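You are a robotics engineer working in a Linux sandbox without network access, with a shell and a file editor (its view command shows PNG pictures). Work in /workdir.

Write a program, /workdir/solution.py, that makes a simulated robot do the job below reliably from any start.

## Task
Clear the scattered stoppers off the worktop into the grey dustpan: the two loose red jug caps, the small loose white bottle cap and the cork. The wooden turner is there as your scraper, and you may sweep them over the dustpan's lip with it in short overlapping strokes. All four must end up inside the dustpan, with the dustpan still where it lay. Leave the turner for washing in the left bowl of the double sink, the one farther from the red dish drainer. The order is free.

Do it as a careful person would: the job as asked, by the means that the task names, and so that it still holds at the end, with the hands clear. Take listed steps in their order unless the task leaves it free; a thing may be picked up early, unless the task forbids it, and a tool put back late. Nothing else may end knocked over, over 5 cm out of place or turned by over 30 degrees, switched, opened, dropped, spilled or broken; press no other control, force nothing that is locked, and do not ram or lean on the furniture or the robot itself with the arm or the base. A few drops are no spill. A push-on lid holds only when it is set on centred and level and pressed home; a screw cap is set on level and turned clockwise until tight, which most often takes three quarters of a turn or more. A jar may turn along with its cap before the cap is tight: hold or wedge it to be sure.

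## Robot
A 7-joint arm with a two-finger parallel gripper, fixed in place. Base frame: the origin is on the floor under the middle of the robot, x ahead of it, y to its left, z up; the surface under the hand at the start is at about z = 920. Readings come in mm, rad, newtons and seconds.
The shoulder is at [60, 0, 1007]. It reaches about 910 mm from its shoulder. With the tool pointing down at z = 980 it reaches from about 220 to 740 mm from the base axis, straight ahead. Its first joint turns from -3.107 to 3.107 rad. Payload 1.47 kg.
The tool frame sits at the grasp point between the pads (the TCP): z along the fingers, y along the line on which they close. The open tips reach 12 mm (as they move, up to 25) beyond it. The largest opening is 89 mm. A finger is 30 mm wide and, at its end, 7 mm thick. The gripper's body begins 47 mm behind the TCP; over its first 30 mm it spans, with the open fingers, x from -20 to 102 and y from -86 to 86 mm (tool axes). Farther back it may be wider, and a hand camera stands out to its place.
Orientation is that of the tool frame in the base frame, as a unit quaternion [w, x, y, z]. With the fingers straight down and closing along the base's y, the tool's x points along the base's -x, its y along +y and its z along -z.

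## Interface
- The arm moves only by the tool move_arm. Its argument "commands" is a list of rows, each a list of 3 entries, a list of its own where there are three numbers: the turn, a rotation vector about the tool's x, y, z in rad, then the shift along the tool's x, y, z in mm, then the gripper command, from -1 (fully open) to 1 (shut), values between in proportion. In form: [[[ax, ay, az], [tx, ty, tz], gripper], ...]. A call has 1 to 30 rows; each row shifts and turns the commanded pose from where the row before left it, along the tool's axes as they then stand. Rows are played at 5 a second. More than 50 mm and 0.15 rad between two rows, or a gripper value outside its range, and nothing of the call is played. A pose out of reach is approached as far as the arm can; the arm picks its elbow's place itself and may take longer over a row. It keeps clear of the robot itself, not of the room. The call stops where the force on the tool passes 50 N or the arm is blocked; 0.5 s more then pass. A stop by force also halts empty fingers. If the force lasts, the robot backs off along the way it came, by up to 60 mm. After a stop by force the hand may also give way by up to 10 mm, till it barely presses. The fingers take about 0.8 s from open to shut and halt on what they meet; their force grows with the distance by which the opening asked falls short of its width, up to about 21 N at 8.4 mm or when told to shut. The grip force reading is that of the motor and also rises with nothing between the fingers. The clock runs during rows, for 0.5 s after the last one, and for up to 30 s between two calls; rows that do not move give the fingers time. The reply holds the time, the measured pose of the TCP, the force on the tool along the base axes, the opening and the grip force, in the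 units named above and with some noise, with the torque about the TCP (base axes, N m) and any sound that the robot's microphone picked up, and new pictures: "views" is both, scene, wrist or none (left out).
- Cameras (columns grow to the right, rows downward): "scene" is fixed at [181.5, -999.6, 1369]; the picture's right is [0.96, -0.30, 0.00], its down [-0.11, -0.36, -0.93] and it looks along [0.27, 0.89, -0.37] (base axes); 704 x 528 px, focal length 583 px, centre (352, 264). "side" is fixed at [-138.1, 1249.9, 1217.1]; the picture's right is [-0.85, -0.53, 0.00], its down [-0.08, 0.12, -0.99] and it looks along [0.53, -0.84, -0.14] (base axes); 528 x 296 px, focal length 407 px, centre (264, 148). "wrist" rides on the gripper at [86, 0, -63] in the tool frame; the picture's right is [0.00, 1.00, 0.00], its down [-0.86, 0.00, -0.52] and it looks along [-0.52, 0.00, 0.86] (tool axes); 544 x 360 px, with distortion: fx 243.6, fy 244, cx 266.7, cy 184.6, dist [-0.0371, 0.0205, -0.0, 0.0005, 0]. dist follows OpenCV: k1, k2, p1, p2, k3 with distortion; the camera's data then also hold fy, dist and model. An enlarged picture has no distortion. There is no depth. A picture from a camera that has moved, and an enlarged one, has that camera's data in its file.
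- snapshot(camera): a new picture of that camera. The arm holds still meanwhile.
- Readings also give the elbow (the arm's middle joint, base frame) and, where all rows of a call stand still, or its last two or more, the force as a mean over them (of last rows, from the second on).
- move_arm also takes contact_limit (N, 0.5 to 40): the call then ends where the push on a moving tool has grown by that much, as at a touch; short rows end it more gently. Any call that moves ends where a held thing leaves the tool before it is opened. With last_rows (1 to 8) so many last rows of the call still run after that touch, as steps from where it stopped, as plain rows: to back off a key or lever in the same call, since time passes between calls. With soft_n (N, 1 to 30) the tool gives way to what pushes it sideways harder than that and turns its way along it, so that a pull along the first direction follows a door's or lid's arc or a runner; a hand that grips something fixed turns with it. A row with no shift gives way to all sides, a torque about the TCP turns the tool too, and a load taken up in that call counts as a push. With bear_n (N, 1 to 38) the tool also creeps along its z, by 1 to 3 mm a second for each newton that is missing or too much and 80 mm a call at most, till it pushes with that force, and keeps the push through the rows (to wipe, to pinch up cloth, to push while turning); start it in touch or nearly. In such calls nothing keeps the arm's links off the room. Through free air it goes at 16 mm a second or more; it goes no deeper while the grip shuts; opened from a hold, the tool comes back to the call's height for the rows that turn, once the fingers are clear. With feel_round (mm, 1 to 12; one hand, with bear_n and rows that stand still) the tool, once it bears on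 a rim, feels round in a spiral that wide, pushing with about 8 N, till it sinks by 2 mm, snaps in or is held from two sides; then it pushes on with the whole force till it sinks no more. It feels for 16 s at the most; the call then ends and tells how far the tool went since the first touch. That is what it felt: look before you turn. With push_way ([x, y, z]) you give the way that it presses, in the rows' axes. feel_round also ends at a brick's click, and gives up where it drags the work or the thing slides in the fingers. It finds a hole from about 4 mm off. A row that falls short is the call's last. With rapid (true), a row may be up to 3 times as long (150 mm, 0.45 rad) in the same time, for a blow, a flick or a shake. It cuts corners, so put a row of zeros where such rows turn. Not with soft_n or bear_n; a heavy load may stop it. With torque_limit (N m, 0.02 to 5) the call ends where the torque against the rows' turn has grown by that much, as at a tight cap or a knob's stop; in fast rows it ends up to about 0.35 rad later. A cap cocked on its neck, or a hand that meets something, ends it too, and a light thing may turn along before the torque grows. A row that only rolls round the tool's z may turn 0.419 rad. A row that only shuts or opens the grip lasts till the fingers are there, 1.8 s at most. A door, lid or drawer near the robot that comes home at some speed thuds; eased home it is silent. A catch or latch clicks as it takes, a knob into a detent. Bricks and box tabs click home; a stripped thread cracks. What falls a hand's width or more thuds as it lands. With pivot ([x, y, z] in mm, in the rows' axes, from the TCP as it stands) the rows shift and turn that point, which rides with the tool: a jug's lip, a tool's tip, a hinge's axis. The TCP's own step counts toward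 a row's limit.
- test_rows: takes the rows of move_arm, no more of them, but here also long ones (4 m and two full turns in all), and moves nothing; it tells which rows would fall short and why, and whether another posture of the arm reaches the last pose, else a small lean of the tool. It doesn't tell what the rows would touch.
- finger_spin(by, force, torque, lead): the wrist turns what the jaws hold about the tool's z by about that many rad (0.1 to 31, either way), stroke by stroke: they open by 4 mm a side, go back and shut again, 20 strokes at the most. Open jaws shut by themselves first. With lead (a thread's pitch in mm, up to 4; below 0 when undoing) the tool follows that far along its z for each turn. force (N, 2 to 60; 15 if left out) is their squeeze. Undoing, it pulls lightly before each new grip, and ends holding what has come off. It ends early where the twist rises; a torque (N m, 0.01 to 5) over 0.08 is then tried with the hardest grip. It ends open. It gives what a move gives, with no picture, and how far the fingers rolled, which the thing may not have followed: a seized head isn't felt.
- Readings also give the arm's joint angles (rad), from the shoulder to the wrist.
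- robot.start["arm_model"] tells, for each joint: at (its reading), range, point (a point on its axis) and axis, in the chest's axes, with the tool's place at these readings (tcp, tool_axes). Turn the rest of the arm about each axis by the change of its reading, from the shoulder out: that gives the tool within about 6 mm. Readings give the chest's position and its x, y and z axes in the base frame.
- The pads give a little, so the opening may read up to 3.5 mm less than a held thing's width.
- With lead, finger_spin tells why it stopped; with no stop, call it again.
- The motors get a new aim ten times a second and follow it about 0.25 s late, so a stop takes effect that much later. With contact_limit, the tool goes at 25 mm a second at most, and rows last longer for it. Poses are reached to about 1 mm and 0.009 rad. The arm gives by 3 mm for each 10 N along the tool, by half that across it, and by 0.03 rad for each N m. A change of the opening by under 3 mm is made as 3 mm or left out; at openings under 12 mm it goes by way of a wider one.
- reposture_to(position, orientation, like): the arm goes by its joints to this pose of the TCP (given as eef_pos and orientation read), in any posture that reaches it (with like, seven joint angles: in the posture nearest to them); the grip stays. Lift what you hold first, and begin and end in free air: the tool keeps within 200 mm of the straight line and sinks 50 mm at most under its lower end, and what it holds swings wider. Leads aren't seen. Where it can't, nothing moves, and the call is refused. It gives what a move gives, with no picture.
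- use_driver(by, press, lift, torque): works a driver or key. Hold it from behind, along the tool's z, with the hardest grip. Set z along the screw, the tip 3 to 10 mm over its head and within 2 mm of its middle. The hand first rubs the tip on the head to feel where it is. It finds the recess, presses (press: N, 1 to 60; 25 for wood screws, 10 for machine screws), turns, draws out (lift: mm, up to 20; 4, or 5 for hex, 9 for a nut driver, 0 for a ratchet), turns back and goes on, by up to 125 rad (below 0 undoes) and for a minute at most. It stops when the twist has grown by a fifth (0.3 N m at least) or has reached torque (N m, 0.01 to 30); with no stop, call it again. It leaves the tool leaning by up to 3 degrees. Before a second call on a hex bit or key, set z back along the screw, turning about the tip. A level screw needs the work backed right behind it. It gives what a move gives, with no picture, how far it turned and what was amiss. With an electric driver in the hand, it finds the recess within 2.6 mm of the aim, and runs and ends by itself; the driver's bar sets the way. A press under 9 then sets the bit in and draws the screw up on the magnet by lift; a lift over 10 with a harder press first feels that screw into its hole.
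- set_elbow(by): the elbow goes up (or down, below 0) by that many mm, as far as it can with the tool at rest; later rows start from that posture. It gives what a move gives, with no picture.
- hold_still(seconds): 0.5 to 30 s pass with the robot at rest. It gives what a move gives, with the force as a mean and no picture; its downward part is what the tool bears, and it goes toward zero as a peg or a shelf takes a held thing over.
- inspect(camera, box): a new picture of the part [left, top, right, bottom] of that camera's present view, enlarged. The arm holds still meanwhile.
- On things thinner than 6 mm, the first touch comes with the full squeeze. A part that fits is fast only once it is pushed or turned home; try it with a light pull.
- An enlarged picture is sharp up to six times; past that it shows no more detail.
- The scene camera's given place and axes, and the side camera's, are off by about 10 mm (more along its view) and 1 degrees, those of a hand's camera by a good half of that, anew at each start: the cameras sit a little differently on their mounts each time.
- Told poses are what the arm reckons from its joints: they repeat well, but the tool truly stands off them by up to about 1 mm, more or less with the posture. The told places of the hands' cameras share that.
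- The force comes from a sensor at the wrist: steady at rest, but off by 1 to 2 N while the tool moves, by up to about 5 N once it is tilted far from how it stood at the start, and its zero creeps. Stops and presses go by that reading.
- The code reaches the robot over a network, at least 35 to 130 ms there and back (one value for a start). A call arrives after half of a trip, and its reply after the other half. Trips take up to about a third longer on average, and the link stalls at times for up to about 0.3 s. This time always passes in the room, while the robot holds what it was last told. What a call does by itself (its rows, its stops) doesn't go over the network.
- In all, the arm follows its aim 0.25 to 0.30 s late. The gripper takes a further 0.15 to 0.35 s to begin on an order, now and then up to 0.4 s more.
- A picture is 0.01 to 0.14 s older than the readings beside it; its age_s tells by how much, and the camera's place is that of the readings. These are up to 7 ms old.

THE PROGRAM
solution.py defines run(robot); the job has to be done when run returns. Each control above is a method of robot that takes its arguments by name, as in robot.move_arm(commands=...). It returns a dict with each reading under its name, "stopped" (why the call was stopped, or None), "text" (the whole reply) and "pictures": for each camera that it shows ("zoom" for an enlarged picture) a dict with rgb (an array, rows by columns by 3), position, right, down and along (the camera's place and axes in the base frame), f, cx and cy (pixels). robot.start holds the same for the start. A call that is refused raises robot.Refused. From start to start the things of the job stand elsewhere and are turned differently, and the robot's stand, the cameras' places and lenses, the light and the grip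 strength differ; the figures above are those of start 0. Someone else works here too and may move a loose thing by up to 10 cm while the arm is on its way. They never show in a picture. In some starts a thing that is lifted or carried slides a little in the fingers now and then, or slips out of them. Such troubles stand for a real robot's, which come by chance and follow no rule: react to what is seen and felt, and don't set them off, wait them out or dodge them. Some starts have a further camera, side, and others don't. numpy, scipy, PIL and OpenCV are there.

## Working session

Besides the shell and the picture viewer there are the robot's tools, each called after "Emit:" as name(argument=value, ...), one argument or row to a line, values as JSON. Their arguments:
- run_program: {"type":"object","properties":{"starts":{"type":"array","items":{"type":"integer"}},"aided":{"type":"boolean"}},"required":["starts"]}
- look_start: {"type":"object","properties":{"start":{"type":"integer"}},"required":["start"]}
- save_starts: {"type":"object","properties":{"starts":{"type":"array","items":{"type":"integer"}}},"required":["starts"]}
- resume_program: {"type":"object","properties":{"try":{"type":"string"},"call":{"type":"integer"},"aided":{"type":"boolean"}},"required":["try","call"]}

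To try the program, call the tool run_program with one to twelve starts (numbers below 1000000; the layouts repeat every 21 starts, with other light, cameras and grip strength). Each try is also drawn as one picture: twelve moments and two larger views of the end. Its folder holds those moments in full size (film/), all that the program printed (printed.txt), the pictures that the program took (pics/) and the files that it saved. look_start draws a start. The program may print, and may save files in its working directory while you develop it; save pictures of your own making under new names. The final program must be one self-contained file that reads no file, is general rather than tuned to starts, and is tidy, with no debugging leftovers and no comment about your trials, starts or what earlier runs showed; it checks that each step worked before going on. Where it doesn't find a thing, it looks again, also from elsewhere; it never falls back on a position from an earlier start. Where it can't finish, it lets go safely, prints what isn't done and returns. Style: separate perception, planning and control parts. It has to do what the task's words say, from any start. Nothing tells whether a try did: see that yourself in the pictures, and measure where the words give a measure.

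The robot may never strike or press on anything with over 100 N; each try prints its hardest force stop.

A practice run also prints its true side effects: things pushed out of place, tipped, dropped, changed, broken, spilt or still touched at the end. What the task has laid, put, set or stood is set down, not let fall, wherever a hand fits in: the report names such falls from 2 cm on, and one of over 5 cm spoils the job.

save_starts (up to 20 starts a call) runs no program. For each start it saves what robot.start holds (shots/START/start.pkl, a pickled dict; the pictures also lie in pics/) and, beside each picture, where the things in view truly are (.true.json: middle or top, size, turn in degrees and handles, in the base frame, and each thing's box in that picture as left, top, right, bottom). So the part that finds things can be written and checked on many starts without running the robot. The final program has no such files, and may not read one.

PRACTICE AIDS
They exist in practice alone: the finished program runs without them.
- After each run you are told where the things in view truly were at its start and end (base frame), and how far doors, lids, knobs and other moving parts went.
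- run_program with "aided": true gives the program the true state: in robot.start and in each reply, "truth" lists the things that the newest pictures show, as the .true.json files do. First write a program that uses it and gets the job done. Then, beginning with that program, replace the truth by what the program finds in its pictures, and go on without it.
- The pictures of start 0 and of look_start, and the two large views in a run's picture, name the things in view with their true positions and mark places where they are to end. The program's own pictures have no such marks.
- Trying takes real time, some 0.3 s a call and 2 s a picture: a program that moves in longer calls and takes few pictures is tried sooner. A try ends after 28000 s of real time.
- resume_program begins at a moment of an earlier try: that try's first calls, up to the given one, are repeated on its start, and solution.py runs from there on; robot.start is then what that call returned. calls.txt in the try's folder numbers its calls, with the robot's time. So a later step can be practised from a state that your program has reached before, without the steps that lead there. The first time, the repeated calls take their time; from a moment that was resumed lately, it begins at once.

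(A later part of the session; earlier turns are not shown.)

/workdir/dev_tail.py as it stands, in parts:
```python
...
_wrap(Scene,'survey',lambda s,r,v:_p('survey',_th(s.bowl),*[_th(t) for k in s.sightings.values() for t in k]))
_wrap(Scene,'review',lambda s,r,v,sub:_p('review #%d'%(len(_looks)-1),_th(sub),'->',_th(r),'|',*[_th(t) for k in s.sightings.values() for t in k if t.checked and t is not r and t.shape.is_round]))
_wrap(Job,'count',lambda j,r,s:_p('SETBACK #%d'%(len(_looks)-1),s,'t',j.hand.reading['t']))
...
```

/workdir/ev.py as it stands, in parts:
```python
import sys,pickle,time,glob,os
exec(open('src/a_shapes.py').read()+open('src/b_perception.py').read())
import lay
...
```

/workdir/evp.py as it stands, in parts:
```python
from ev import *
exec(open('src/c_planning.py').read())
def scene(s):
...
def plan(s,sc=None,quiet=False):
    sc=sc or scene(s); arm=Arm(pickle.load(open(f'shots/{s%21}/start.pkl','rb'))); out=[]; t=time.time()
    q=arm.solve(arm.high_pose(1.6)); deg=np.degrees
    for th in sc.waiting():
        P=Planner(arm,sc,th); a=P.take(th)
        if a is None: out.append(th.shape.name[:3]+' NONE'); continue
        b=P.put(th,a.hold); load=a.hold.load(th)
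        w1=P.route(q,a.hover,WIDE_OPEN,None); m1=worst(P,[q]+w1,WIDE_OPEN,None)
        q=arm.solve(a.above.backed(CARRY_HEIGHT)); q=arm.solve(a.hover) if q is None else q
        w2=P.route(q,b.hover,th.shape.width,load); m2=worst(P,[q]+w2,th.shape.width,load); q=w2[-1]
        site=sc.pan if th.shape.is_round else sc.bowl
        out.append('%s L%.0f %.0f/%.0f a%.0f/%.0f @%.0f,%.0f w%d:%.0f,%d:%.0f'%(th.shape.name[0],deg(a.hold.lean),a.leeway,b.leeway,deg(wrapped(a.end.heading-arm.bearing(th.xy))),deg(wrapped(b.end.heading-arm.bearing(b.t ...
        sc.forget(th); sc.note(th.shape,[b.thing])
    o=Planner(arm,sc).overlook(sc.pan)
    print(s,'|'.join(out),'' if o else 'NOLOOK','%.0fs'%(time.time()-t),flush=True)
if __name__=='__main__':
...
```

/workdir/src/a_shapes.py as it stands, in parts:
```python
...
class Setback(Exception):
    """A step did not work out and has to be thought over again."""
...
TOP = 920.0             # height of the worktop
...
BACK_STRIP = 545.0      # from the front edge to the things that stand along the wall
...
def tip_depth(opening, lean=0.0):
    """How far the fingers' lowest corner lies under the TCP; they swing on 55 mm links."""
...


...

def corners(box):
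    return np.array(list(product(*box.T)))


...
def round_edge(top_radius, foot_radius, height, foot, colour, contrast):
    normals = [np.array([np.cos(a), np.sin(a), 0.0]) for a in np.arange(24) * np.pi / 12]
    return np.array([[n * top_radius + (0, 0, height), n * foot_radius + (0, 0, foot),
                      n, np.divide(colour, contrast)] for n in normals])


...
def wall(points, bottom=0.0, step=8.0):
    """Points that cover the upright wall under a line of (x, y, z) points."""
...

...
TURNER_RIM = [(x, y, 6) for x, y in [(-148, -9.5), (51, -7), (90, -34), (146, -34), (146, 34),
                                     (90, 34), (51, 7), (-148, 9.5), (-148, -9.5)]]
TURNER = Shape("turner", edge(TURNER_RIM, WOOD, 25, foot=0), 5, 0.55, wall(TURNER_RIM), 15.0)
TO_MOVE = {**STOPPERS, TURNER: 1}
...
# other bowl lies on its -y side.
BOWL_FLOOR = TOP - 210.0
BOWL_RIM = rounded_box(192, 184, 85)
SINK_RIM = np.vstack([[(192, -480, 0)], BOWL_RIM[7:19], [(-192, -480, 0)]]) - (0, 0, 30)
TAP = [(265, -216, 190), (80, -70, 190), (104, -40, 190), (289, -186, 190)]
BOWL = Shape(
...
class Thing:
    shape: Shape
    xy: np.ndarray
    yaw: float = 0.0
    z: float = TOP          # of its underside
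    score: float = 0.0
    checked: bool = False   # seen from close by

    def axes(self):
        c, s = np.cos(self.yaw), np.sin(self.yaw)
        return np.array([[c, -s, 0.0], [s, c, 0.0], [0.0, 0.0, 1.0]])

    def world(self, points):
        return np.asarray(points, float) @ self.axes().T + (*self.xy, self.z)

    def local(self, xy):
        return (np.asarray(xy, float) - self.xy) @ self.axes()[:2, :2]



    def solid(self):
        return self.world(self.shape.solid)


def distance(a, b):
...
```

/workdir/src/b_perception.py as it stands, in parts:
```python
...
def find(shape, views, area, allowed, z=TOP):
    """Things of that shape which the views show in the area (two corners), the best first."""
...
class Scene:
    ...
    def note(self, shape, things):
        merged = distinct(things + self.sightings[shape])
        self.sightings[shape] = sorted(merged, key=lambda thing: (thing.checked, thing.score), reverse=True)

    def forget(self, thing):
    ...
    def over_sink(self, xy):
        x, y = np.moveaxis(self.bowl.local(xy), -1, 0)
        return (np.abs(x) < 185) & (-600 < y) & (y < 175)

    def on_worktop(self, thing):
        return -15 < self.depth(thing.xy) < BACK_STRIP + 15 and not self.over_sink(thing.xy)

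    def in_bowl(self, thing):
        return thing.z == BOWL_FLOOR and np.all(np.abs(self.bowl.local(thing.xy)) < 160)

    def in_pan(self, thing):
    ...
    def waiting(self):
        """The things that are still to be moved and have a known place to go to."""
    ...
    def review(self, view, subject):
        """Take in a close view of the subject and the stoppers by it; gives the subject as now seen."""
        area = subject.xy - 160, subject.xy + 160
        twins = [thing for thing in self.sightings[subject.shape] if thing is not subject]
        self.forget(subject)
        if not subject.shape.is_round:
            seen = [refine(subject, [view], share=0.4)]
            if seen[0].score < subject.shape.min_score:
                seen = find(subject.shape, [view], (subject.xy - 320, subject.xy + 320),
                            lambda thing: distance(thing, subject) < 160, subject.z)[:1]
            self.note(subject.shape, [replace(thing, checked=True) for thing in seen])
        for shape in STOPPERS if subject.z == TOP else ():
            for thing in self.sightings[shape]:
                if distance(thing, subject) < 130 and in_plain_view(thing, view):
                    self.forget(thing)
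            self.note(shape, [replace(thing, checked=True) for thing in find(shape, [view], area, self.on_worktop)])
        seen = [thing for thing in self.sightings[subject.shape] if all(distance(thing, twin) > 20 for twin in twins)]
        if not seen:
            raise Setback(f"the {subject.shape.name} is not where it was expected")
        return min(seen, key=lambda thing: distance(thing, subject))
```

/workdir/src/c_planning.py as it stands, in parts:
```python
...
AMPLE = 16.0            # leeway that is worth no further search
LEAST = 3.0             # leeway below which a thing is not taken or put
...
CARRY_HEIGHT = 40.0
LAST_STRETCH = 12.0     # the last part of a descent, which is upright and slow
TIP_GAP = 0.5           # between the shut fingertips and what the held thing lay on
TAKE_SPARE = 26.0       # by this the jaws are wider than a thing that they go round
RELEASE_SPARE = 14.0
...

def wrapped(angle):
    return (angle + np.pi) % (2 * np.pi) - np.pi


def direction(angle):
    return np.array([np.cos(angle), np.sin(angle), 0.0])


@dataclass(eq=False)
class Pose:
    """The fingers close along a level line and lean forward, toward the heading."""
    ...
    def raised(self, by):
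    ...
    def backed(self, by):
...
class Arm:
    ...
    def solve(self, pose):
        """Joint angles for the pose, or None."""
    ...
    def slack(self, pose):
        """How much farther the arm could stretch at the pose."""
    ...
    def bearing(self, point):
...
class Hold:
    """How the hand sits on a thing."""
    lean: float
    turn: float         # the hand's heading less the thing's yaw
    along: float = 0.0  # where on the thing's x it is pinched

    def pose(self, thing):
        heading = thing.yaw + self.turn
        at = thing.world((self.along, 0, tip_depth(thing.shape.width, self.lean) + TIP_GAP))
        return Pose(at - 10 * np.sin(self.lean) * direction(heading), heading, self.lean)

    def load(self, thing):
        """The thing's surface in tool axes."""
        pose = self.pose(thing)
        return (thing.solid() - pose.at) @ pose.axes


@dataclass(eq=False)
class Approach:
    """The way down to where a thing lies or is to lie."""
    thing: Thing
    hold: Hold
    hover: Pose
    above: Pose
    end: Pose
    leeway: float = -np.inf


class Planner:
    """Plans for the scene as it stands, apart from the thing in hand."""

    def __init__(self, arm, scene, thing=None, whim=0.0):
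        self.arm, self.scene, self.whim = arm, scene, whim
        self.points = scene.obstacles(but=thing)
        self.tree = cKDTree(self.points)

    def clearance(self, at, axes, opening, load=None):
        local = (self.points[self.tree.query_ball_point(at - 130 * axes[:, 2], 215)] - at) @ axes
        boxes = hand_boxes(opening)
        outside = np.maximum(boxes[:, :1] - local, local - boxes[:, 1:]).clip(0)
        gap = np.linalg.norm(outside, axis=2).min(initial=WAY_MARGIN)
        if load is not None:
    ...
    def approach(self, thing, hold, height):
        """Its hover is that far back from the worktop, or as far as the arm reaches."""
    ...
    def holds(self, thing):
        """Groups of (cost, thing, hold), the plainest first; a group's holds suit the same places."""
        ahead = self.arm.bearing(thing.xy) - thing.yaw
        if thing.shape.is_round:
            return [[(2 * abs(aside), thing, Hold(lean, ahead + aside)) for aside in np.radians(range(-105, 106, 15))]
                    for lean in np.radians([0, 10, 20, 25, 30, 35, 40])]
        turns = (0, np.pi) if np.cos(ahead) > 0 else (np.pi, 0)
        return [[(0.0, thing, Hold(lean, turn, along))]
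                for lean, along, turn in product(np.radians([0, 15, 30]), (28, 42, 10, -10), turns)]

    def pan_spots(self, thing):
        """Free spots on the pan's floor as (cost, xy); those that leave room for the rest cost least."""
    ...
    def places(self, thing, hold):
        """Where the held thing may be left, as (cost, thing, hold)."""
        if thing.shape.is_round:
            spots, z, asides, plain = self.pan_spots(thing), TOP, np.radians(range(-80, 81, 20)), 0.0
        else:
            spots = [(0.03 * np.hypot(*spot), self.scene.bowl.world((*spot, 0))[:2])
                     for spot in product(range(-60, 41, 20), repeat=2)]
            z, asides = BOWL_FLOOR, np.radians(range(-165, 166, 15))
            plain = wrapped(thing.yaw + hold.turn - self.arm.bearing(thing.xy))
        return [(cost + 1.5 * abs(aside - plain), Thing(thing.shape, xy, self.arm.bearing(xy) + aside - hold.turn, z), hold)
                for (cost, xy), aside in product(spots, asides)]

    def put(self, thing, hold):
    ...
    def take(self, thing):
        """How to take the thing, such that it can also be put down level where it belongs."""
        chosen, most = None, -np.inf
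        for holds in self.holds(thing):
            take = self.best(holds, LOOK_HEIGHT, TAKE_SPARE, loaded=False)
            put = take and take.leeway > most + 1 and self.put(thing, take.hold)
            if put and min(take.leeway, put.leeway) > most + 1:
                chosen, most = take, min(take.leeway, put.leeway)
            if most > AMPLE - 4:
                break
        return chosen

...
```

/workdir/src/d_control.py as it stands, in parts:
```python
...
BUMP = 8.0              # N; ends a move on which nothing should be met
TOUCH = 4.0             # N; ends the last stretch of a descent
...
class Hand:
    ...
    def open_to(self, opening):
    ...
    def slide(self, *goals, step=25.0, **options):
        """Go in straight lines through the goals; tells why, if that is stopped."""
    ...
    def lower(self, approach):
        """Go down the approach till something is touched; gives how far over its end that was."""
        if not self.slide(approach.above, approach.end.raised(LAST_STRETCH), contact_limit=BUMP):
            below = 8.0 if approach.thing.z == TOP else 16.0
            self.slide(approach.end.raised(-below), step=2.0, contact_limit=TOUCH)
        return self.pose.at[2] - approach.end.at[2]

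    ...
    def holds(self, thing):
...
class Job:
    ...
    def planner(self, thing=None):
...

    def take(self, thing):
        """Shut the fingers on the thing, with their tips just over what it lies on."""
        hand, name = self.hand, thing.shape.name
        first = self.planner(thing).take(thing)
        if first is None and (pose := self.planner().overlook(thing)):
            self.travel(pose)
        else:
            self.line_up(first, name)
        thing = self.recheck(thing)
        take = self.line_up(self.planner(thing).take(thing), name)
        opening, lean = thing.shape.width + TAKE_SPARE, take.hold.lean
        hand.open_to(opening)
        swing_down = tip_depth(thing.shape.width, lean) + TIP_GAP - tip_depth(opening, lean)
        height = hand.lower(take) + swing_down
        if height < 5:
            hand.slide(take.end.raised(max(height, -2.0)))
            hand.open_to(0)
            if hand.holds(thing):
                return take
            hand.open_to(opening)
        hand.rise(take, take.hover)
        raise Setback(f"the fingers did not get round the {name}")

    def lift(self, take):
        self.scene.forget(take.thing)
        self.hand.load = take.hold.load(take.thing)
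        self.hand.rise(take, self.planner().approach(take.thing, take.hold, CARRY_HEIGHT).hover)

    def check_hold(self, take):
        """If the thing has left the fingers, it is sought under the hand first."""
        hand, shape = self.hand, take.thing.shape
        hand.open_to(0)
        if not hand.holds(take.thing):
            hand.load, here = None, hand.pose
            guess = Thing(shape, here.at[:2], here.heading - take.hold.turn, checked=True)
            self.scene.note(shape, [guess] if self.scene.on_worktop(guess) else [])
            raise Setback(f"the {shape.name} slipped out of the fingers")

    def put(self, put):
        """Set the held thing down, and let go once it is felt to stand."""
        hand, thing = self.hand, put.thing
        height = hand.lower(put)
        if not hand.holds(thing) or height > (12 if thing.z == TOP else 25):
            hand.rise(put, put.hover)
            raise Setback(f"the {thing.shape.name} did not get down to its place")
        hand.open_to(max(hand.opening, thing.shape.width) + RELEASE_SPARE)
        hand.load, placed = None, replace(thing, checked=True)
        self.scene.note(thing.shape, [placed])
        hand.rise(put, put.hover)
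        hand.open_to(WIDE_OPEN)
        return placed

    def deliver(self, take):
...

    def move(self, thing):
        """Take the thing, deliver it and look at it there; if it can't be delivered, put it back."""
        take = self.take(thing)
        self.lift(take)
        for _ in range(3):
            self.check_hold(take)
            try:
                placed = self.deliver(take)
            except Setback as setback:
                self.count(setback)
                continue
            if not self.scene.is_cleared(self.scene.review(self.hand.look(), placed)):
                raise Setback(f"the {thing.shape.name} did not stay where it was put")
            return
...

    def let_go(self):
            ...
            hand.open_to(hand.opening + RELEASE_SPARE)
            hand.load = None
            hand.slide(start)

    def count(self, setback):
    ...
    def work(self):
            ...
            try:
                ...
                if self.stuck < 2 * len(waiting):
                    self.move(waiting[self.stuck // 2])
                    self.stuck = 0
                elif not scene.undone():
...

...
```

View /workdir/v/a.png

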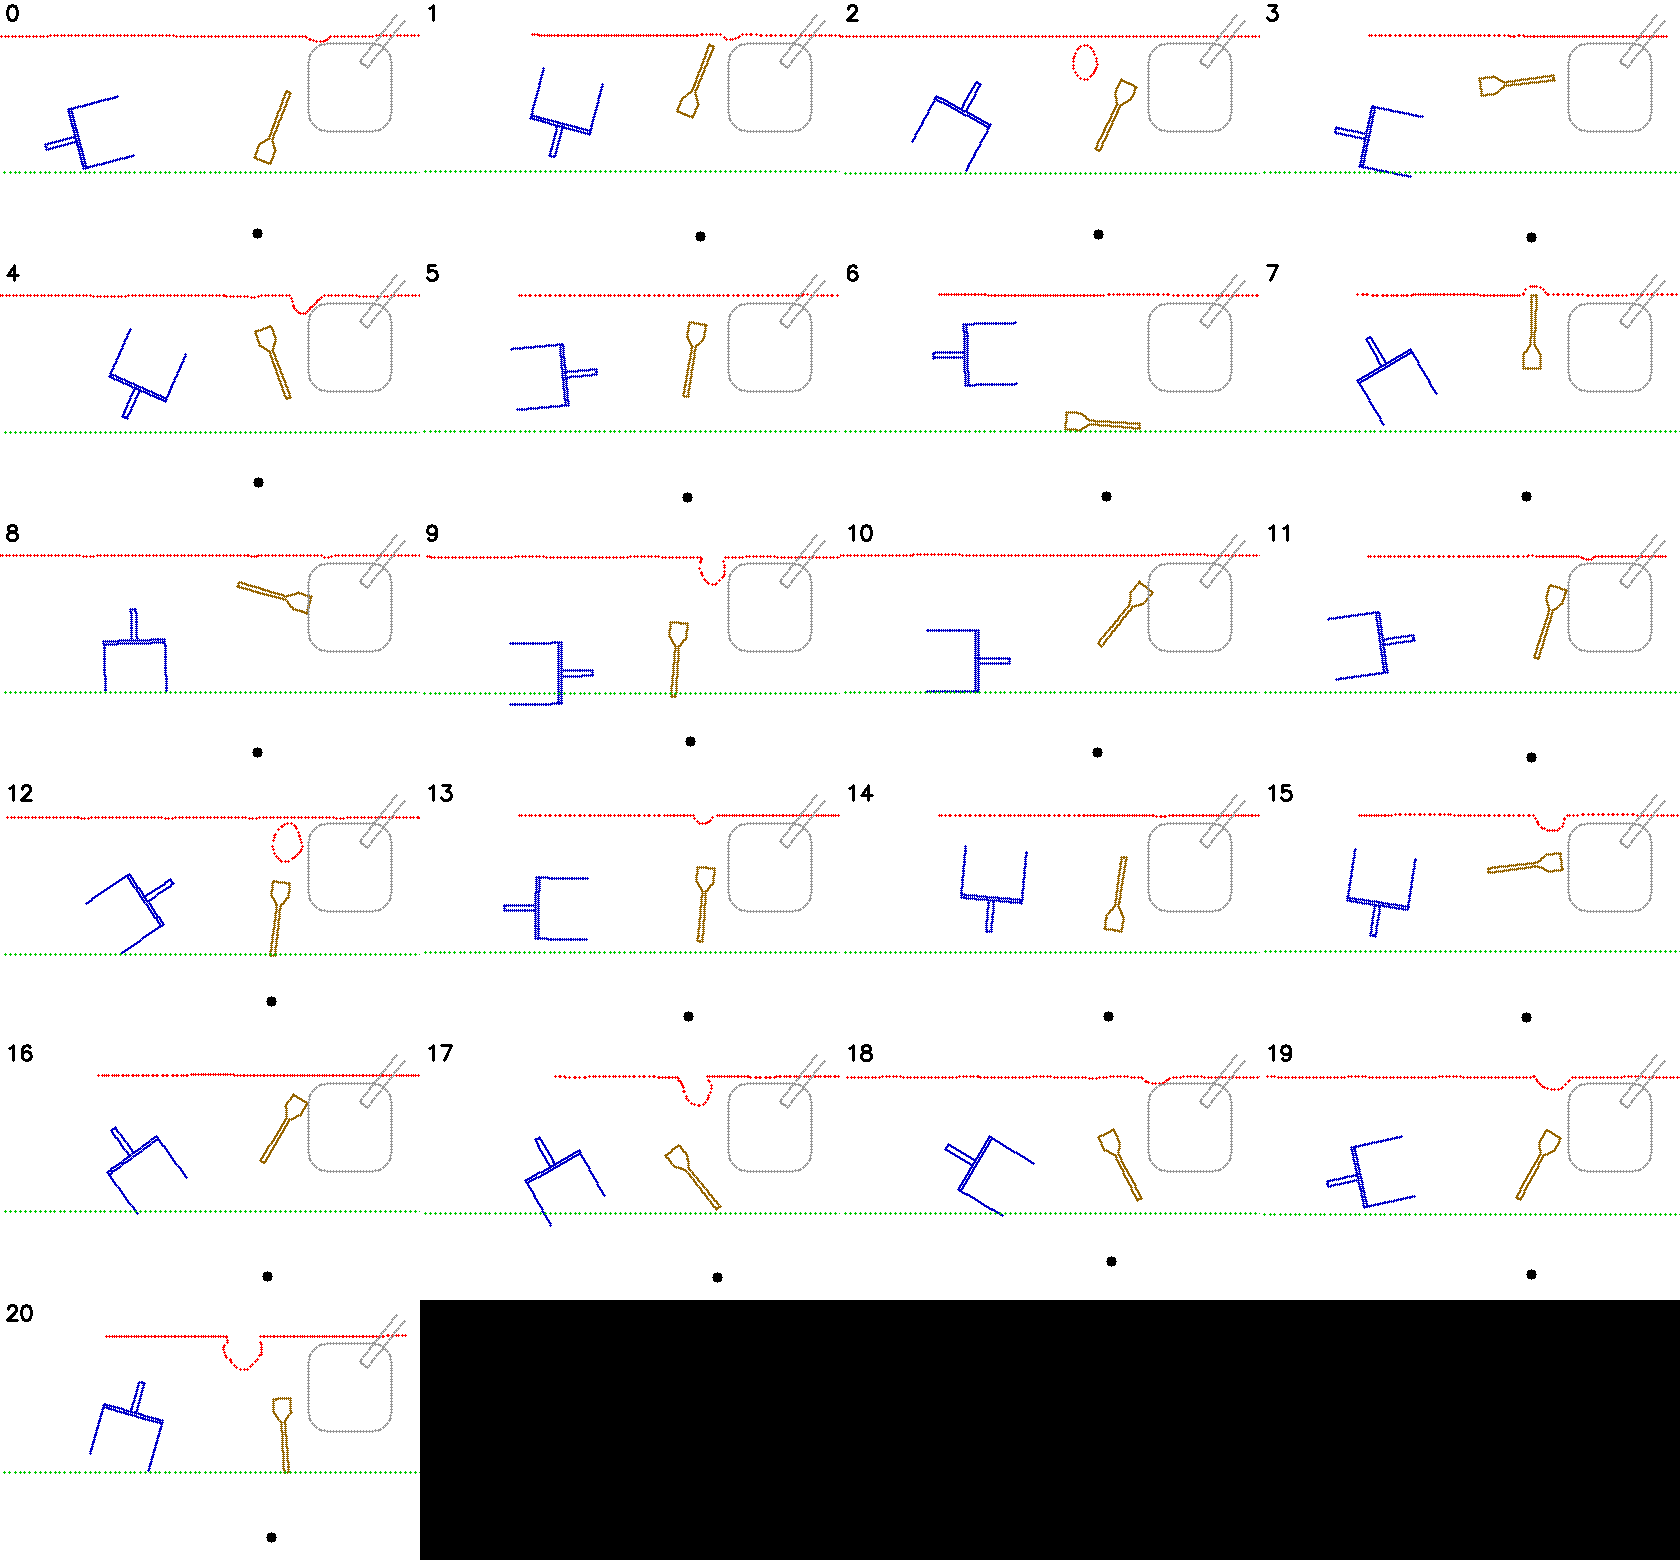

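```bash
cd /workdir; export OMP_NUM_THREADS=1; cp -r src src_v1; python3 - <<'EOF'
import re
def sub(f,*pairs):
    s=open(f).read()
    for a,b in pairs:
        assert s.count(a)==1,(f,a,s.count(a))
        s=s.replace(a,b)
    open(f,'w').write(s)
sub('src/a_shapes.py',
("wall(TURNER_RIM), 15.0)","wall(TURNER_RIM), 20.0)"),
("BOWL_FLOOR = TOP - 210.0","BOWL_FLOOR = TOP - 215.0\nBRIDGE = (-125.0, 116.0)    # middle of a turner that lies across the bowl's front corner"),
("[(-192, -480, 0)]]) - (0, 0, 30)","[(-192, -480, 0)]]) + (0, 7, -30)"),
("TAP = [(265, -216, 190), (80, -70, 190), (104, -40, 190), (289, -186, 190)]","TAP = [(265, -209, 190), (80, -63, 190), (104, -33, 190), (289, -179, 190)]"),
("    score: float = 0.0\n    checked: bool = False   # seen from close by\n","    score: float = 1.0      # how sure the sighting is\n"),
("[:2, :2]\n\n\n\n","[:2, :2]\n\n"),
("def corners(box):","""def wrapped(angle):
    return (angle + np.pi) % (2 * np.pi) - np.pi


def direction(angle):
    return np.array([np.cos(angle), np.sin(angle), 0.0])


def corners(box):"""),
("normals = [np.array([np.cos(a), np.sin(a), 0.0]) for a in np.arange(24) * np.pi / 12]","normals = [direction(angle) for angle in np.arange(24) * np.pi / 12]"),
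)
sub('src/b_perception.py',
("key=lambda thing: (thing.checked, thing.score), reverse=True)","key=lambda thing: -thing.score)"),
("(np.abs(x) < 185) & (-600 < y) & (y < 175)","(np.abs(x) < 188) & (-600 < y) & (y < 182)"),
("""        return -15 < self.depth(thing.xy) < BACK_STRIP + 15 and not self.over_sink(thing.xy)
""","""        ends = thing.world([(-135, 0, 0), (135, 0, 0)])[:, :2]
        spans = thing.shape is TURNER and not self.over_sink(ends).any()
        return -15 < self.depth(thing.xy) < BACK_STRIP + 15 and (spans or not self.over_sink(thing.xy))

    def across_corner(self, turner):
        \"\"\"The turner as it would lie across the bowl's corner, turned as little as may be.\"\"\"
        turn = wrapped(2 * (self.bowl.yaw + np.pi / 4 - turner.yaw)) / 2
        return Thing(TURNER, self.bowl.world((*BRIDGE, 0))[:2], turner.yaw + turn)

    def needs_shift(self, thing):
        \"\"\"Whether it is the turner, lying where the fingers can't get down past its handle.\"\"\"
        goal = self.across_corner(thing)
        return thing.shape is TURNER and (distance(thing, goal) > 10 or abs(thing.yaw - goal.yaw) > 0.12)
"""),
("self.note(subject.shape, [replace(thing, checked=True) for thing in seen])","self.note(subject.shape, seen)"),
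("""            self.note(shape, [replace(thing, checked=True) for thing in find(shape, [view], area, self.on_worktop)])
""","""            found = find(shape, [view], area, self.on_worktop)
            self.note(shape, [thing for thing in found if thing.score > shape.min_score + 0.1])
"""),
)
sub('src/c_planning.py',
("""def wrapped(angle):
    return (angle + np.pi) % (2 * np.pi) - np.pi


def direction(angle):
    return np.array([np.cos(angle), np.sin(angle), 0.0])


""",""),
("LAST_STRETCH = 12.0 ","NEAR_HEIGHT = 34.0      # from here down the hand feels for a touch\nLAST_STRETCH = 12.0 "),
("TAKE_SPARE = 26.0 ","SKIM = 1.5              # how far the turner is raised to be slid along\nDEEP_GRIP = 12.5        # how far the fingertips reach under the turner for the way down\nTAKE_SPARE = 26.0 "),
("""    along: float = 0.0  # where on the thing's x it is pinched

    def pose(self, thing):
        heading = thing.yaw + self.turn
        at = thing.world((self.along, 0, tip_depth(thing.shape.width, self.lean) + TIP_GAP))
        return Pose(at - 10 * np.sin(self.lean) * direction(heading), heading, self.lean)
""","""    along: float = 0.0  # where on the thing's x it is pinched
    depth: float = 0.0  # of the fingertips under the thing, where it lies over a hollow

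    def pose(self, thing):
        heading, depth = thing.yaw + self.turn, self.depth if thing.z == TOP else 0.0
        at = thing.world((self.along, 0, tip_depth(thing.shape.width, self.lean) + TIP_GAP - depth))
        return Pose(at - 10 * np.sin(self.lean) * direction(heading), heading, self.lean)

    def under(self, pose, shape):
        \"\"\"The held thing, as if it lay on the worktop under the hand.\"\"\"
        thing = Thing(shape, np.zeros(2), pose.heading - self.turn)
        return replace(thing, xy=(pose.at - self.pose(thing).at)[:2])
"""),
("""    end: Pose
    leeway: float = -np.inf
""","""    end: Pose
    leeway: float = -np.inf

    @property
    def clear_part(self):
        \"\"\"The poses after the hover that are too high to meet anything.\"\"\"
        if self.thing.z == TOP:
            return [self.above.backed(NEAR_HEIGHT - LAST_STRETCH)]
        return [self.above, self.end.raised(NEAR_HEIGHT)]


@dataclass(eq=False)
class Shift:
    \"\"\"The way on which the turner is slid to the bowl's corner.\"\"\"
    poses: list
    leeway: float
"""),
("""        return [[(0.0, thing, Hold(lean, turn, along))]
                for lean, along, turn in product(np.radians([0, 15, 30]), (28, 42, 10, -10), turns)]
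""","""        alongs, depth = ((28, 0, -40), 0.0) if self.scene.needs_shift(thing) else ((28,), DEEP_GRIP)
        return [[(0.0, thing, Hold(lean, turn, along, depth))]
                for along, lean, turn in product(alongs, np.radians([0, 15, 30]), turns)]
"""),
("""            spots, z, asides, plain = self.pan_spots(thing), TOP, np.radians(range(-80, 81, 20)), 0.0
        else:
            spots = [(0.03 * np.hypot(*spot), self.scene.bowl.world((*spot, 0))[:2])
                     for spot in product(range(-60, 41, 20), repeat=2)]
            z, asides = BOWL_FLOOR, np.radians(range(-165, 166, 15))
            plain = wrapped(thing.yaw + hold.turn - self.arm.bearing(thing.xy))
        return [(cost + 1.5 * abs(aside - plain), Thing(thing.shape, xy, self.arm.bearing(xy) + aside - hold.turn, z), hold)
                for (cost, xy), aside in product(spots, asides)]
""","""            return [(cost + 1.5 * abs(aside), Thing(thing.shape, xy, self.arm.bearing(xy) + aside - hold.turn), hold)
                    for (cost, xy), aside in product(self.pan_spots(thing), np.radians(range(-80, 81, 20)))]
        return [(0.03 * np.hypot(x, y) + 4 * abs(turn),
                 Thing(TURNER, self.scene.bowl.world((x, y, 0))[:2], thing.yaw + turn, BOWL_FLOOR), hold)
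                for x, y in product(range(-60, 41, 20), repeat=2) for turn in np.radians(range(-90, 91, 15))]
"""),
("""    def take(self, thing):
        \"\"\"How to take the thing, such that it can also be put down level where it belongs.\"\"\"
        chosen, most = None, -np.inf
""","""    def leeway_along(self, poses, opening, load):
        \"\"\"The least room and spare reach on straight lines through the poses.\"\"\"
        joints = [self.arm.solve(pose) for pose in poses]
        if any(angles is None for angles in joints) or np.abs(np.diff(joints, axis=0)).max() > 2.5:
            return -np.inf
        between = [Pose(a.at + share * (b.at - a.at), a.heading + share * (b.heading - a.heading), a.lean)
                   for a, b in zip(poses, poses[1:]) for share in np.linspace(0, 1, 12)]
        return min(min(self.arm.slack(pose), self.clearance(pose.at, pose.axes, opening, load)) for pose in between)

    def shift(self, turner, hold):
        \"\"\"A way to the corner on which the turner can't tip into the bowl; it is raised only if it must be.\"\"\"
        goal, left = self.scene.across_corner(turner), self.scene.bowl.axes()[:2, 1]
        dock, chosen = replace(goal, xy=goal.xy + 100 * left), Shift([], LEAST)
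        for height, aside, share in product((SKIM, 75.0), (0, 60, 120), (0.5, 0.0, 1.0)):
            via = Thing(TURNER, (turner.xy + dock.xy) / 2 + aside * left, turner.yaw + share * (goal.yaw - turner.yaw))
            stops = [(turner, height), (via, height), (dock, height), (dock, SKIM), (goal, SKIM), (goal, 0.0)]
            poses = [hold.pose(thing).raised(by) for thing, by in stops]
            leeway = min(AMPLE, self.leeway_along(poses, TURNER.width, hold.load(turner)))
            if leeway > chosen.leeway + (6 if chosen.poses else 0):
                chosen = Shift(poses, leeway)
            if chosen.leeway > AMPLE - 6:
                break
        return chosen if chosen.poses else None

    def take(self, thing):
        \"\"\"How to take the thing, such that it can also be left level where it goes next.\"\"\"
        chosen, most = None, -np.inf
        onward = self.shift if self.scene.needs_shift(thing) else self.put
"""),
("""            put = take and take.leeway > most + 1 and self.put(thing, take.hold)
            if put and min(take.leeway, put.leeway) > most + 1:
                chosen, most = take, min(take.leeway, put.leeway)
""","""            then = take and take.leeway > most + 1 and onward(thing, take.hold)
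            if then and min(take.leeway, then.leeway) > most + 1:
                chosen, most = take, min(take.leeway, then.leeway)
"""),
)
sub('src/d_control.py',
("""        if not self.slide(approach.above, approach.end.raised(LAST_STRETCH), contact_limit=BUMP):
            below = 8.0 if approach.thing.z == TOP else 16.0
            self.slide(approach.end.raised(-below), step=2.0, contact_limit=TOUCH)
""","""        if not (self.slide(*approach.clear_part, step=18.0)
                or self.slide(approach.end.raised(LAST_STRETCH), contact_limit=BUMP)):
            self.slide(approach.end.raised(-8.0), step=2.0, contact_limit=TOUCH)
"""),
("""    def lift(self, take):
""","""    def shift(self, take):
        \"\"\"Slide the turner across the bowl's corner: the hold that it gives lying flat is too slight to lift it by.\"\"\"
        hand, turner = self.hand, take.thing
        shift = self.planner(turner).shift(turner, take.hold)
        self.scene.forget(turner)
        stop = hand.slide(*shift.poses, contact_limit=BUMP)
        if stop and hand.holds(turner):
            hand.slide(hand.pose.raised(take.end.at[2] - hand.pose.at[2]), contact_limit=TOUCH)
        self.scene.note(TURNER, [take.hold.under(hand.pose, TURNER)])
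        hand.open_to(TURNER.width + RELEASE_SPARE)
        hand.slide(hand.pose.raised(CARRY_HEIGHT))
        if stop:
            raise Setback(f"the turner did not get to the bowl's corner: {stop}")

    def lift(self, take):
"""),
("""            hand.load, here = None, hand.pose
            guess = Thing(shape, here.at[:2], here.heading - take.hold.turn, checked=True)
""","""            hand.load, guess = None, take.hold.under(hand.pose, shape)
"""),
("""        hand.load, placed = None, replace(thing, checked=True)
        self.scene.note(thing.shape, [placed])
""","""        hand.load = None
        self.scene.note(thing.shape, [thing])
"""),
("        return placed\n","        return thing\n"),
("""    def move(self, thing):
        \"\"\"Take the thing, deliver it and look at it there; if it can't be delivered, put it back.\"\"\"
        take = self.take(thing)
        self.lift(take)
""","""    def carry(self, take):
        \"\"\"Lift the thing, deliver it and look at it there; if it can't be delivered, put it back.\"\"\"
        thing = take.thing
        self.lift(take)
"""),
("""                    self.move(waiting[self.stuck // 2])
""","""                    take = self.take(waiting[self.stuck // 2])
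                    (self.shift if scene.needs_shift(take.thing) else self.carry)(take)
"""),
)
sub('dev_tail.py',("if t.checked and t is not r and t.shape.is_round]","if distance(t,r)<200 and t is not r and t.shape.is_round]"))
sub('evp.py',("""    for th in sc.waiting():
        P=Planner(arm,sc,th); a=P.take(th)
        if a is None: out.append(th.shape.name[:3]+' NONE'); continue
""","""    for th in sc.waiting():
        P=Planner(arm,sc,th); a=P.take(th)
        if a is None: out.append(th.shape.name[:3]+' NONE'); continue
        if sc.needs_shift(th):
            b=P.shift(th,a.hold); out.append('S L%.0f al%.0f a%.0f %.0f/%.0f h%.0f'%(deg(a.hold.lean),a.hold.along,deg(wrapped(a.end.heading-arm.bearing(th.xy))),a.leeway,b.leeway,b.poses[1].at[2]-a.end.at[2]))
            sc.forget(th); th=sc.across_corner(th); sc.note(TURNER,[th]); P=Planner(arm,sc,th); a=P.take(th)
"""),("print(s,'|'.join(out),","print(s,'|'.join(out[4:] if len(sys.argv)>1 else out),"))
EOF
python3 ev.py | cut -c1-170; python3 evp.py t
```

```text
21 bowl 71/2/-0d | dus 87/2/1d | red 92/2 90/1 | whi 90/2 | cor 84/2 | tur 94/1/0d | sin 86/4 2384 17s
22 bowl 74/3/0d | dus 84/4/0d | red 97/2 97/3 | whi 97/2 | cor 85/3 | tur 93/2/0d | sin 98/1 1936 17s
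24 bowl 85/1/-0d | dus 88/0/0d | red 91/1 90/0 | whi 95/1 | cor 90/1 | tur 91/1/0d | sin 95/2 1712 13s
23 bowl 72/3/-0d | dus 84/2/-1d | red 89/2 85/3 | whi 92/3 | cor 83/2 | tur 92/2/0d | sin 84/3 2784 16s
25 bowl 76/3/-0d | dus 86/3/1d | red 95/3 94/3 | whi 96/5 | cor 86/3 | tur 94/4/-0d | sin 94/5 2464 16s
26 bowl 79/1/0d | dus 81/3/-1d | red 93/2 90/2 | whi 93/3 | cor 84/3 | tur 91/3/-0d | sin 84/4 1712 17s
27 bowl 78/3/0d | dus 92/2/1d | red 96/2 95/2 | whi 95/2 | cor 84/3 | tur 90/2/-0d | sin 95/3 1888 17s
28 bowl 78/4/0d | dus 89/2/-0d | red 94/1 92/1 | whi 96/2 | cor 82/2 | tur 92/1/-1d | sin 90/4 1920 18s
29 bowl 71/3/-0d | dus 66/3/-0d | red 91/3 88/2 | whi 94/2 | cor 73/3 | tur 89/3/-0d | sin 90/2 2336 17s
30 bowl 79/2/-1d | dus 80/4/-0d | red 94/1 90/1 | whi 92/1 | cor 93/2 | tur 89/1/0d | sin 94/2 2608 17s
31 bowl 68/3/0d | dus 86/4/-0d | red 94/2 91/2 | whi 94/3 | cor 81/3 | tur 88/3/0d | sin 97/2 2320 18s
32 bowl 85/3/-0d | dus 81/1/-0d | red 88/1 88/2 | whi 93/1 | cor 86/2 | tur 90/1/-1d | sin 88/3 1664 17s
33 bowl 73/2/-1d | dus 86/2/-0d | red 96/1 90/1 | whi 96/2 | cor 86/2 | tur 91/3/-1d | sin 96/1 2864 16s
34 bowl 78/3/-0d | dus 92/1/-0d | red 95/2 94/2 | whi 95/1 | cor 89/2 | tur 94/1/0d | sin 92/1 1952 17s
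35 bowl 80/3/-0d | dus 83/2/1d | red 96/2 94/1 | whi 97/1 | cor 87/2 | tur 96/1/-1d | sin 93/1 1952 15s
36 bowl 82/1/0d | dus 85/3/1d | red 94/2 92/2 | whi 95/3 | cor 86/2 | tur 92/2/0d | sin 92/5 1744 16s
37 bowl 79/5/0d | dus 84/2/-1d | red 94/2 92/2 | whi 96/1 | cor 88/1 | tur 88/3/0d | sin 89/1 2016 14s
38 bowl 83/1/-0d | dus 72/1/-0d | red 92/0 91/0 | whi 96/1 | cor 89/2 | tur 95/0/0d | sin 95/3 2032 17s
39 bowl 74/2/-1d | dus 87/2/0d | red 96/2 94/1 | whi 96/1 | cor 84/2 | tur 95/2/0d | sin 95/1 2384 13s
40 bowl 77/1/-0d | dus 87/2/1d | red 89/1 83/1 | whi 92/1 | cor 84/2 | tur 93/0/1d | sin 87/3 2416 15s
41 bowl 83/1/0d | dus 85/2/0d | red 89/2 83/2 | whi 94/3 | cor 77/3 | tur 92/2/-0d | sin 93/4 2192 15s
21 S L0 al28 a-11 16/16 h2|t L0 10/16 a75/77 @-20,20 w1:28,1:28  4s
22 S L0 al28 a-22 16/16 h2|t L0 10/16 a65/71 @0,0 w1:28,1:28  5s
24 S L0 al28 a-88 16/16 h2|t L0 10/16 a68/72 @-20,20 w1:28,1:28  2s
23 S L0 al28 a-18 16/16 h2|t L0 10/16 a74/78 @-40,20 w3:28,1:28  5s
25 S L0 al28 a29 16/16 h2|t L0 10/16 a77/81 @-20,0 w1:28,1:28  3s
27 S L0 al28 a82 16/16 h2|t L0 10/16 a70/74 @-20,20 w1:18,1:28  3s
26 S L0 al28 a-7 16/16 h2|t L0 10/16 a70/76 @-40,0 w1:28,1:28  4s
29 S L0 al28 a80 16/16 h2|t L0 10/16 a75/77 @-20,20 w1:28,1:28  1s
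28 S L0 al28 a1 16/16 h2|t L0 10/16 a71/76 @-20,0 w3:20,1:28  3s
30 S L0 al28 a-15 16/16 h2|t L0 10/16 a72/77 @-20,-0 w1:28,1:28  2s
31 S L0 al28 a-28 16/16 h2|t L0 10/16 a75/80 @-40,-0 w1:28,1:28  4s
32 S L0 al28 a-10 16/16 h2|t L0 10/16 a68/72 @-20,20 w1:28,1:28  5s
34 S L0 al28 a3 16/16 h2|t L0 10/16 a70/74 @-20,20 w1:28,1:28  2s
33 S L0 al28 a-3 16/16 h2|t L0 10/16 a71/77 @-20,-0 w3:14,1:28  4s
35 S L0 al28 a-4 16/16 h2|t L0 10/16 a70/75 @-20,0 w1:12,1:28  4s
36 S L0 al28 a-84 16/16 h2|t L0 10/16 a70/75 @-20,-0 w1:28,1:28  6s
37 S L0 al28 a-25 16/16 h2|t L0 10/16 a71/74 @-20,20 w1:20,1:28  2s
38 S L0 al28 a26 16/16 h2|t L0 10/16 a57/66 @-20,-0 w1:28,1:28  2s
39 S L0 al28 a34 16/16 h2|t L0 10/16 a71/77 @-20,-0 w1:28,1:28  2s
40 S L0 al28 a-26 16/16 h2|t L0 10/16 a69/75 @-20,0 w1:28,1:28  2s
41 S L0 al28 a11 16/16 h2|t L0 10/16 a68/72 @-20,20 w3:20,1:28  3s
```

```bash
cd /workdir; cat src/*.py dev_tail.py > solution.py
```

```text
(no output)
```

Emit:
run_program(
  starts=[0,1,2,3],
)

```text
start 0: the program ran to its end; ended at 302 s after 174 calls; force stops 0; side effects: none; picture: runs/020_start0/film.png
truly, at the start (base frame, mm): lid middle [440.0, 200.0, 927.0], turned -90.0 degrees; dustpan middle [450.0, 680.0, 952.0], turned -76.0 degrees; lid middle [550.0, 130.0, 927.0], turned -90.0 degrees; lid middle [420.0, 90.0, 928.0], turned -90.0 degrees; bottle cork middle [650.0, 100.0, 935.0], turned -175.0 degrees; wooden turner middle [486.0, -73.0, 923.0], turned 69.0 degrees; left sink bowl top [643.0, -379.0, 705.0], turned -90.0 degrees
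truly, at the end (base frame, mm): lid middle [426.0, 594.0, 931.0], turned -80.0 degrees; dustpan middle [450.0, 680.0, 952.0], turned -76.0 degrees; lid middle [419.0, 654.0, 931.0], turned -2.0 degrees; lid middle [503.0, 628.0, 932.0], turned -20.0 degrees; bottle cork middle [489.0, 685.0, 938.0], turned -109.0 degrees; wooden turner middle [625.0, -355.0, 708.0], turned 135.0 degrees; left sink bowl top [643.0, -379.0, 705.0], turned -90.0 degrees
truly, parts that move: cutlery cupboard right drawer slides from 0 (shut) to 420 (open) mm: 0 at the start, 0 to 0 on the way, 0 at the end; cutlery cupboard left drawer slides from 0 (shut) to 420 (open) mm: 0 at the start, 0 to 0 on the way, 0 at the end; spray bottle trigger turns from 0 (shut) to 20 (open) degrees: -0 at the start, -0 to -0 on the way, -0 at the end; tap spout turns from 0 (shut) to 80 (open) degrees: 0 at the start, 0 to 0 on the way, 0 at the end; tap lever turns from 0 (shut) to 28 (open) degrees: 0 at the start, 0 to 0 on the way, 0 at the end; sink cupboard left door turns from 0 (shut) to 105 (open) degrees: 0 at the start, 0 to 0 on the way, 0 at the end
Setback: the arm did not get through: the held thing left the tool; the commanded pose is now the measured one.
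Setback: the red cap slipped out of the fingers.
Setback: the arm did not get through: the held thing left the tool; the commanded pose is now the measured one.
Setback: the cork slipped out of the fingers.
Setback: the cork is not where it was expected.
Done: the stoppers are in the dustpan and the turner is in the left sink bowl.

start 1: the program ran to its end; ended at 303 s after 176 calls; force stops 0; side effects: turner was dropped, not set down; picture: runs/020_start1/film.png
truly, at the start (base frame, mm): lid middle [134.0, 488.0, 927.0], turned -45.0 degrees; dustpan middle [15.0, 728.0, 952.0], turned 30.0 degrees; lid middle [261.0, 516.0, 927.0], turned -45.0 degrees; lid middle [198.0, 396.0, 928.0], turned -45.0 degrees; bottle cork middle [66.0, 466.0, 935.0], turned -44.0 degrees; wooden turner middle [498.0, 448.0, 923.0], turned 114.0 degrees; left sink bowl top [687.0, 222.0, 705.0], turned -45.0 degrees
truly, at the end (base frame, mm): lid middle [64.0, 775.0, 931.0], turned -7.0 degrees; dustpan middle [15.0, 728.0, 952.0], turned 30.0 degrees; lid middle [81.0, 721.0, 931.0], turned -25.0 degrees; lid middle [34.0, 825.0, 932.0], turned 30.0 degrees; bottle cork middle [39.0, 675.0, 938.0], turned -104.0 degrees; wooden turner middle [688.0, 224.0, 708.0], turned 179.0 degrees; left sink bowl top [687.0, 222.0, 705.0], turned -45.0 degrees
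truly, parts that move: tap spout turns from 0 (shut) to 80 (open) degrees: 0 at the start, 0 to 0 on the way, 0 at the end; tap lever turns from 0 (shut) to 28 (open) degrees: 0 at the start, 0 to 0 on the way, 0 at the end; cutlery cupboard right drawer slides from 0 (shut) to 420 (open) mm: 0 at the start, 0 to 0 on the way, 0 at the end
Setback: the arm did not get through: the held thing left the tool; the commanded pose is now the measured one.
Setback: the cork slipped out of the fingers.
Setback: the arm did not get through: the held thing left the tool; the commanded pose is now the measured one.
Setback: the turner slipped out of the fingers.
Done: the stoppers are in the dustpan and the turner is in the left sink bowl.

start 2: the program ran to its end; ended at 245 s after 152 calls; force stops 0; side effects: none; picture: runs/020_start2/film.png
truly, at the start (base frame, mm): lid middle [440.0, 200.0, 927.0], turned -90.0 degrees; dustpan middle [517.0, 556.0, 952.0], turned 152.0 degrees; lid middle [550.0, 130.0, 927.0], turned -90.0 degrees; lid middle [420.0, 90.0, 928.0], turned -90.0 degrees; bottle cork middle [549.0, 62.0, 935.0], turned -163.0 degrees; wooden turner middle [529.0, -64.0, 923.0], turned -116.0 degrees; left sink bowl top [642.0, -379.0, 705.0], turned -90.0 degrees
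truly, at the end (base frame, mm): lid middle [433.0, 537.0, 931.0], turned -63.0 degrees; dustpan middle [517.0, 556.0, 952.0], turned 152.0 degrees; lid middle [469.0, 581.0, 931.0], turned -80.0 degrees; lid middle [481.0, 506.0, 931.0], turned -134.0 degrees; bottle cork middle [488.0, 637.0, 939.0], turned -115.0 degrees; wooden turner middle [601.0, -361.0, 708.0], turned -46.0 degrees; left sink bowl top [642.0, -379.0, 705.0], turned -90.0 degrees
truly, parts that move: cutlery cupboard right drawer slides from 0 (shut) to 420 (open) mm: 0 at the start, 0 to 0 on the way, 0 at the end; cutlery cupboard left drawer slides from 0 (shut) to 420 (open) mm: 0 at the start, 0 to 0 on the way, 0 at the end; spray bottle trigger turns from 0 (shut) to 20 (open) degrees: -0 at the start, -0 to -0 on the way, -0 at the end; tap spout turns from 0 (shut) to 80 (open) degrees: 0 at the start, 0 to 0 on the way, 0 at the end; tap lever turns from 0 (shut) to 28 (open) degrees: 0 at the start, 0 to 0 on the way, 0 at the end; sink cupboard left door turns from 0 (shut) to 105 (open) degrees: 0 at the start, 0 to 0 on the way, 0 at the end
Done: the stoppers are in the dustpan and the turner is in the left sink bowl.

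start 3: the program ran to its end; ended at 270 s after 165 calls; force stops 0; side effects: none; picture: runs/020_start3/film.png
truly, at the start (base frame, mm): lid middle [523.0, -99.0, 927.0], turned -135.0 degrees; dustpan middle [775.0, 156.0, 952.0], turned -147.0 degrees; lid middle [552.0, -226.0, 927.0], turned -135.0 degrees; lid middle [431.0, -163.0, 928.0], turned -135.0 degrees; bottle cork middle [497.0, -184.0, 935.0], turned 139.0 degrees; wooden turner middle [538.0, -398.0, 923.0], turned -38.0 degrees; left sink bowl top [257.0, -651.0, 705.0], turned -135.0 degrees
truly, at the end (base frame, mm): lid middle [701.0, 149.0, 931.0], turned -130.0 degrees; dustpan middle [775.0, 156.0, 952.0], turned -147.0 degrees; lid middle [720.0, 97.0, 931.0], turned -161.0 degrees; lid middle [730.0, 193.0, 932.0], turned -55.0 degrees; bottle cork middle [772.0, 107.0, 939.0], turned 171.0 degrees; wooden turner middle [256.0, -624.0, 708.0], turned -91.0 degrees; left sink bowl top [257.0, -651.0, 705.0], turned -135.0 degrees
truly, parts that move: cutlery cupboard right drawer slides from 0 (shut) to 420 (open) mm: 0 at the start, 0 to 0 on the way, 0 at the end; cutlery cupboard left drawer slides from 0 (shut) to 420 (open) mm: 0 at the start, 0 to 0 on the way, 0 at the end; spray bottle trigger turns from 0 (shut) to 20 (open) degrees: -0 at the start, -0 to -0 on the way, -0 at the end; tap spout turns from 0 (shut) to 80 (open) degrees: 0 at the start, 0 to 0 on the way, 0 at the end; tap lever turns from 0 (shut) to 28 (open) degrees: 0 at the start, 0 to 0 on the way, 0 at the end
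Setback: the cork is not where it was expected.
Done: the stoppers are in the dustpan and the turner is in the left sink bowl.
```

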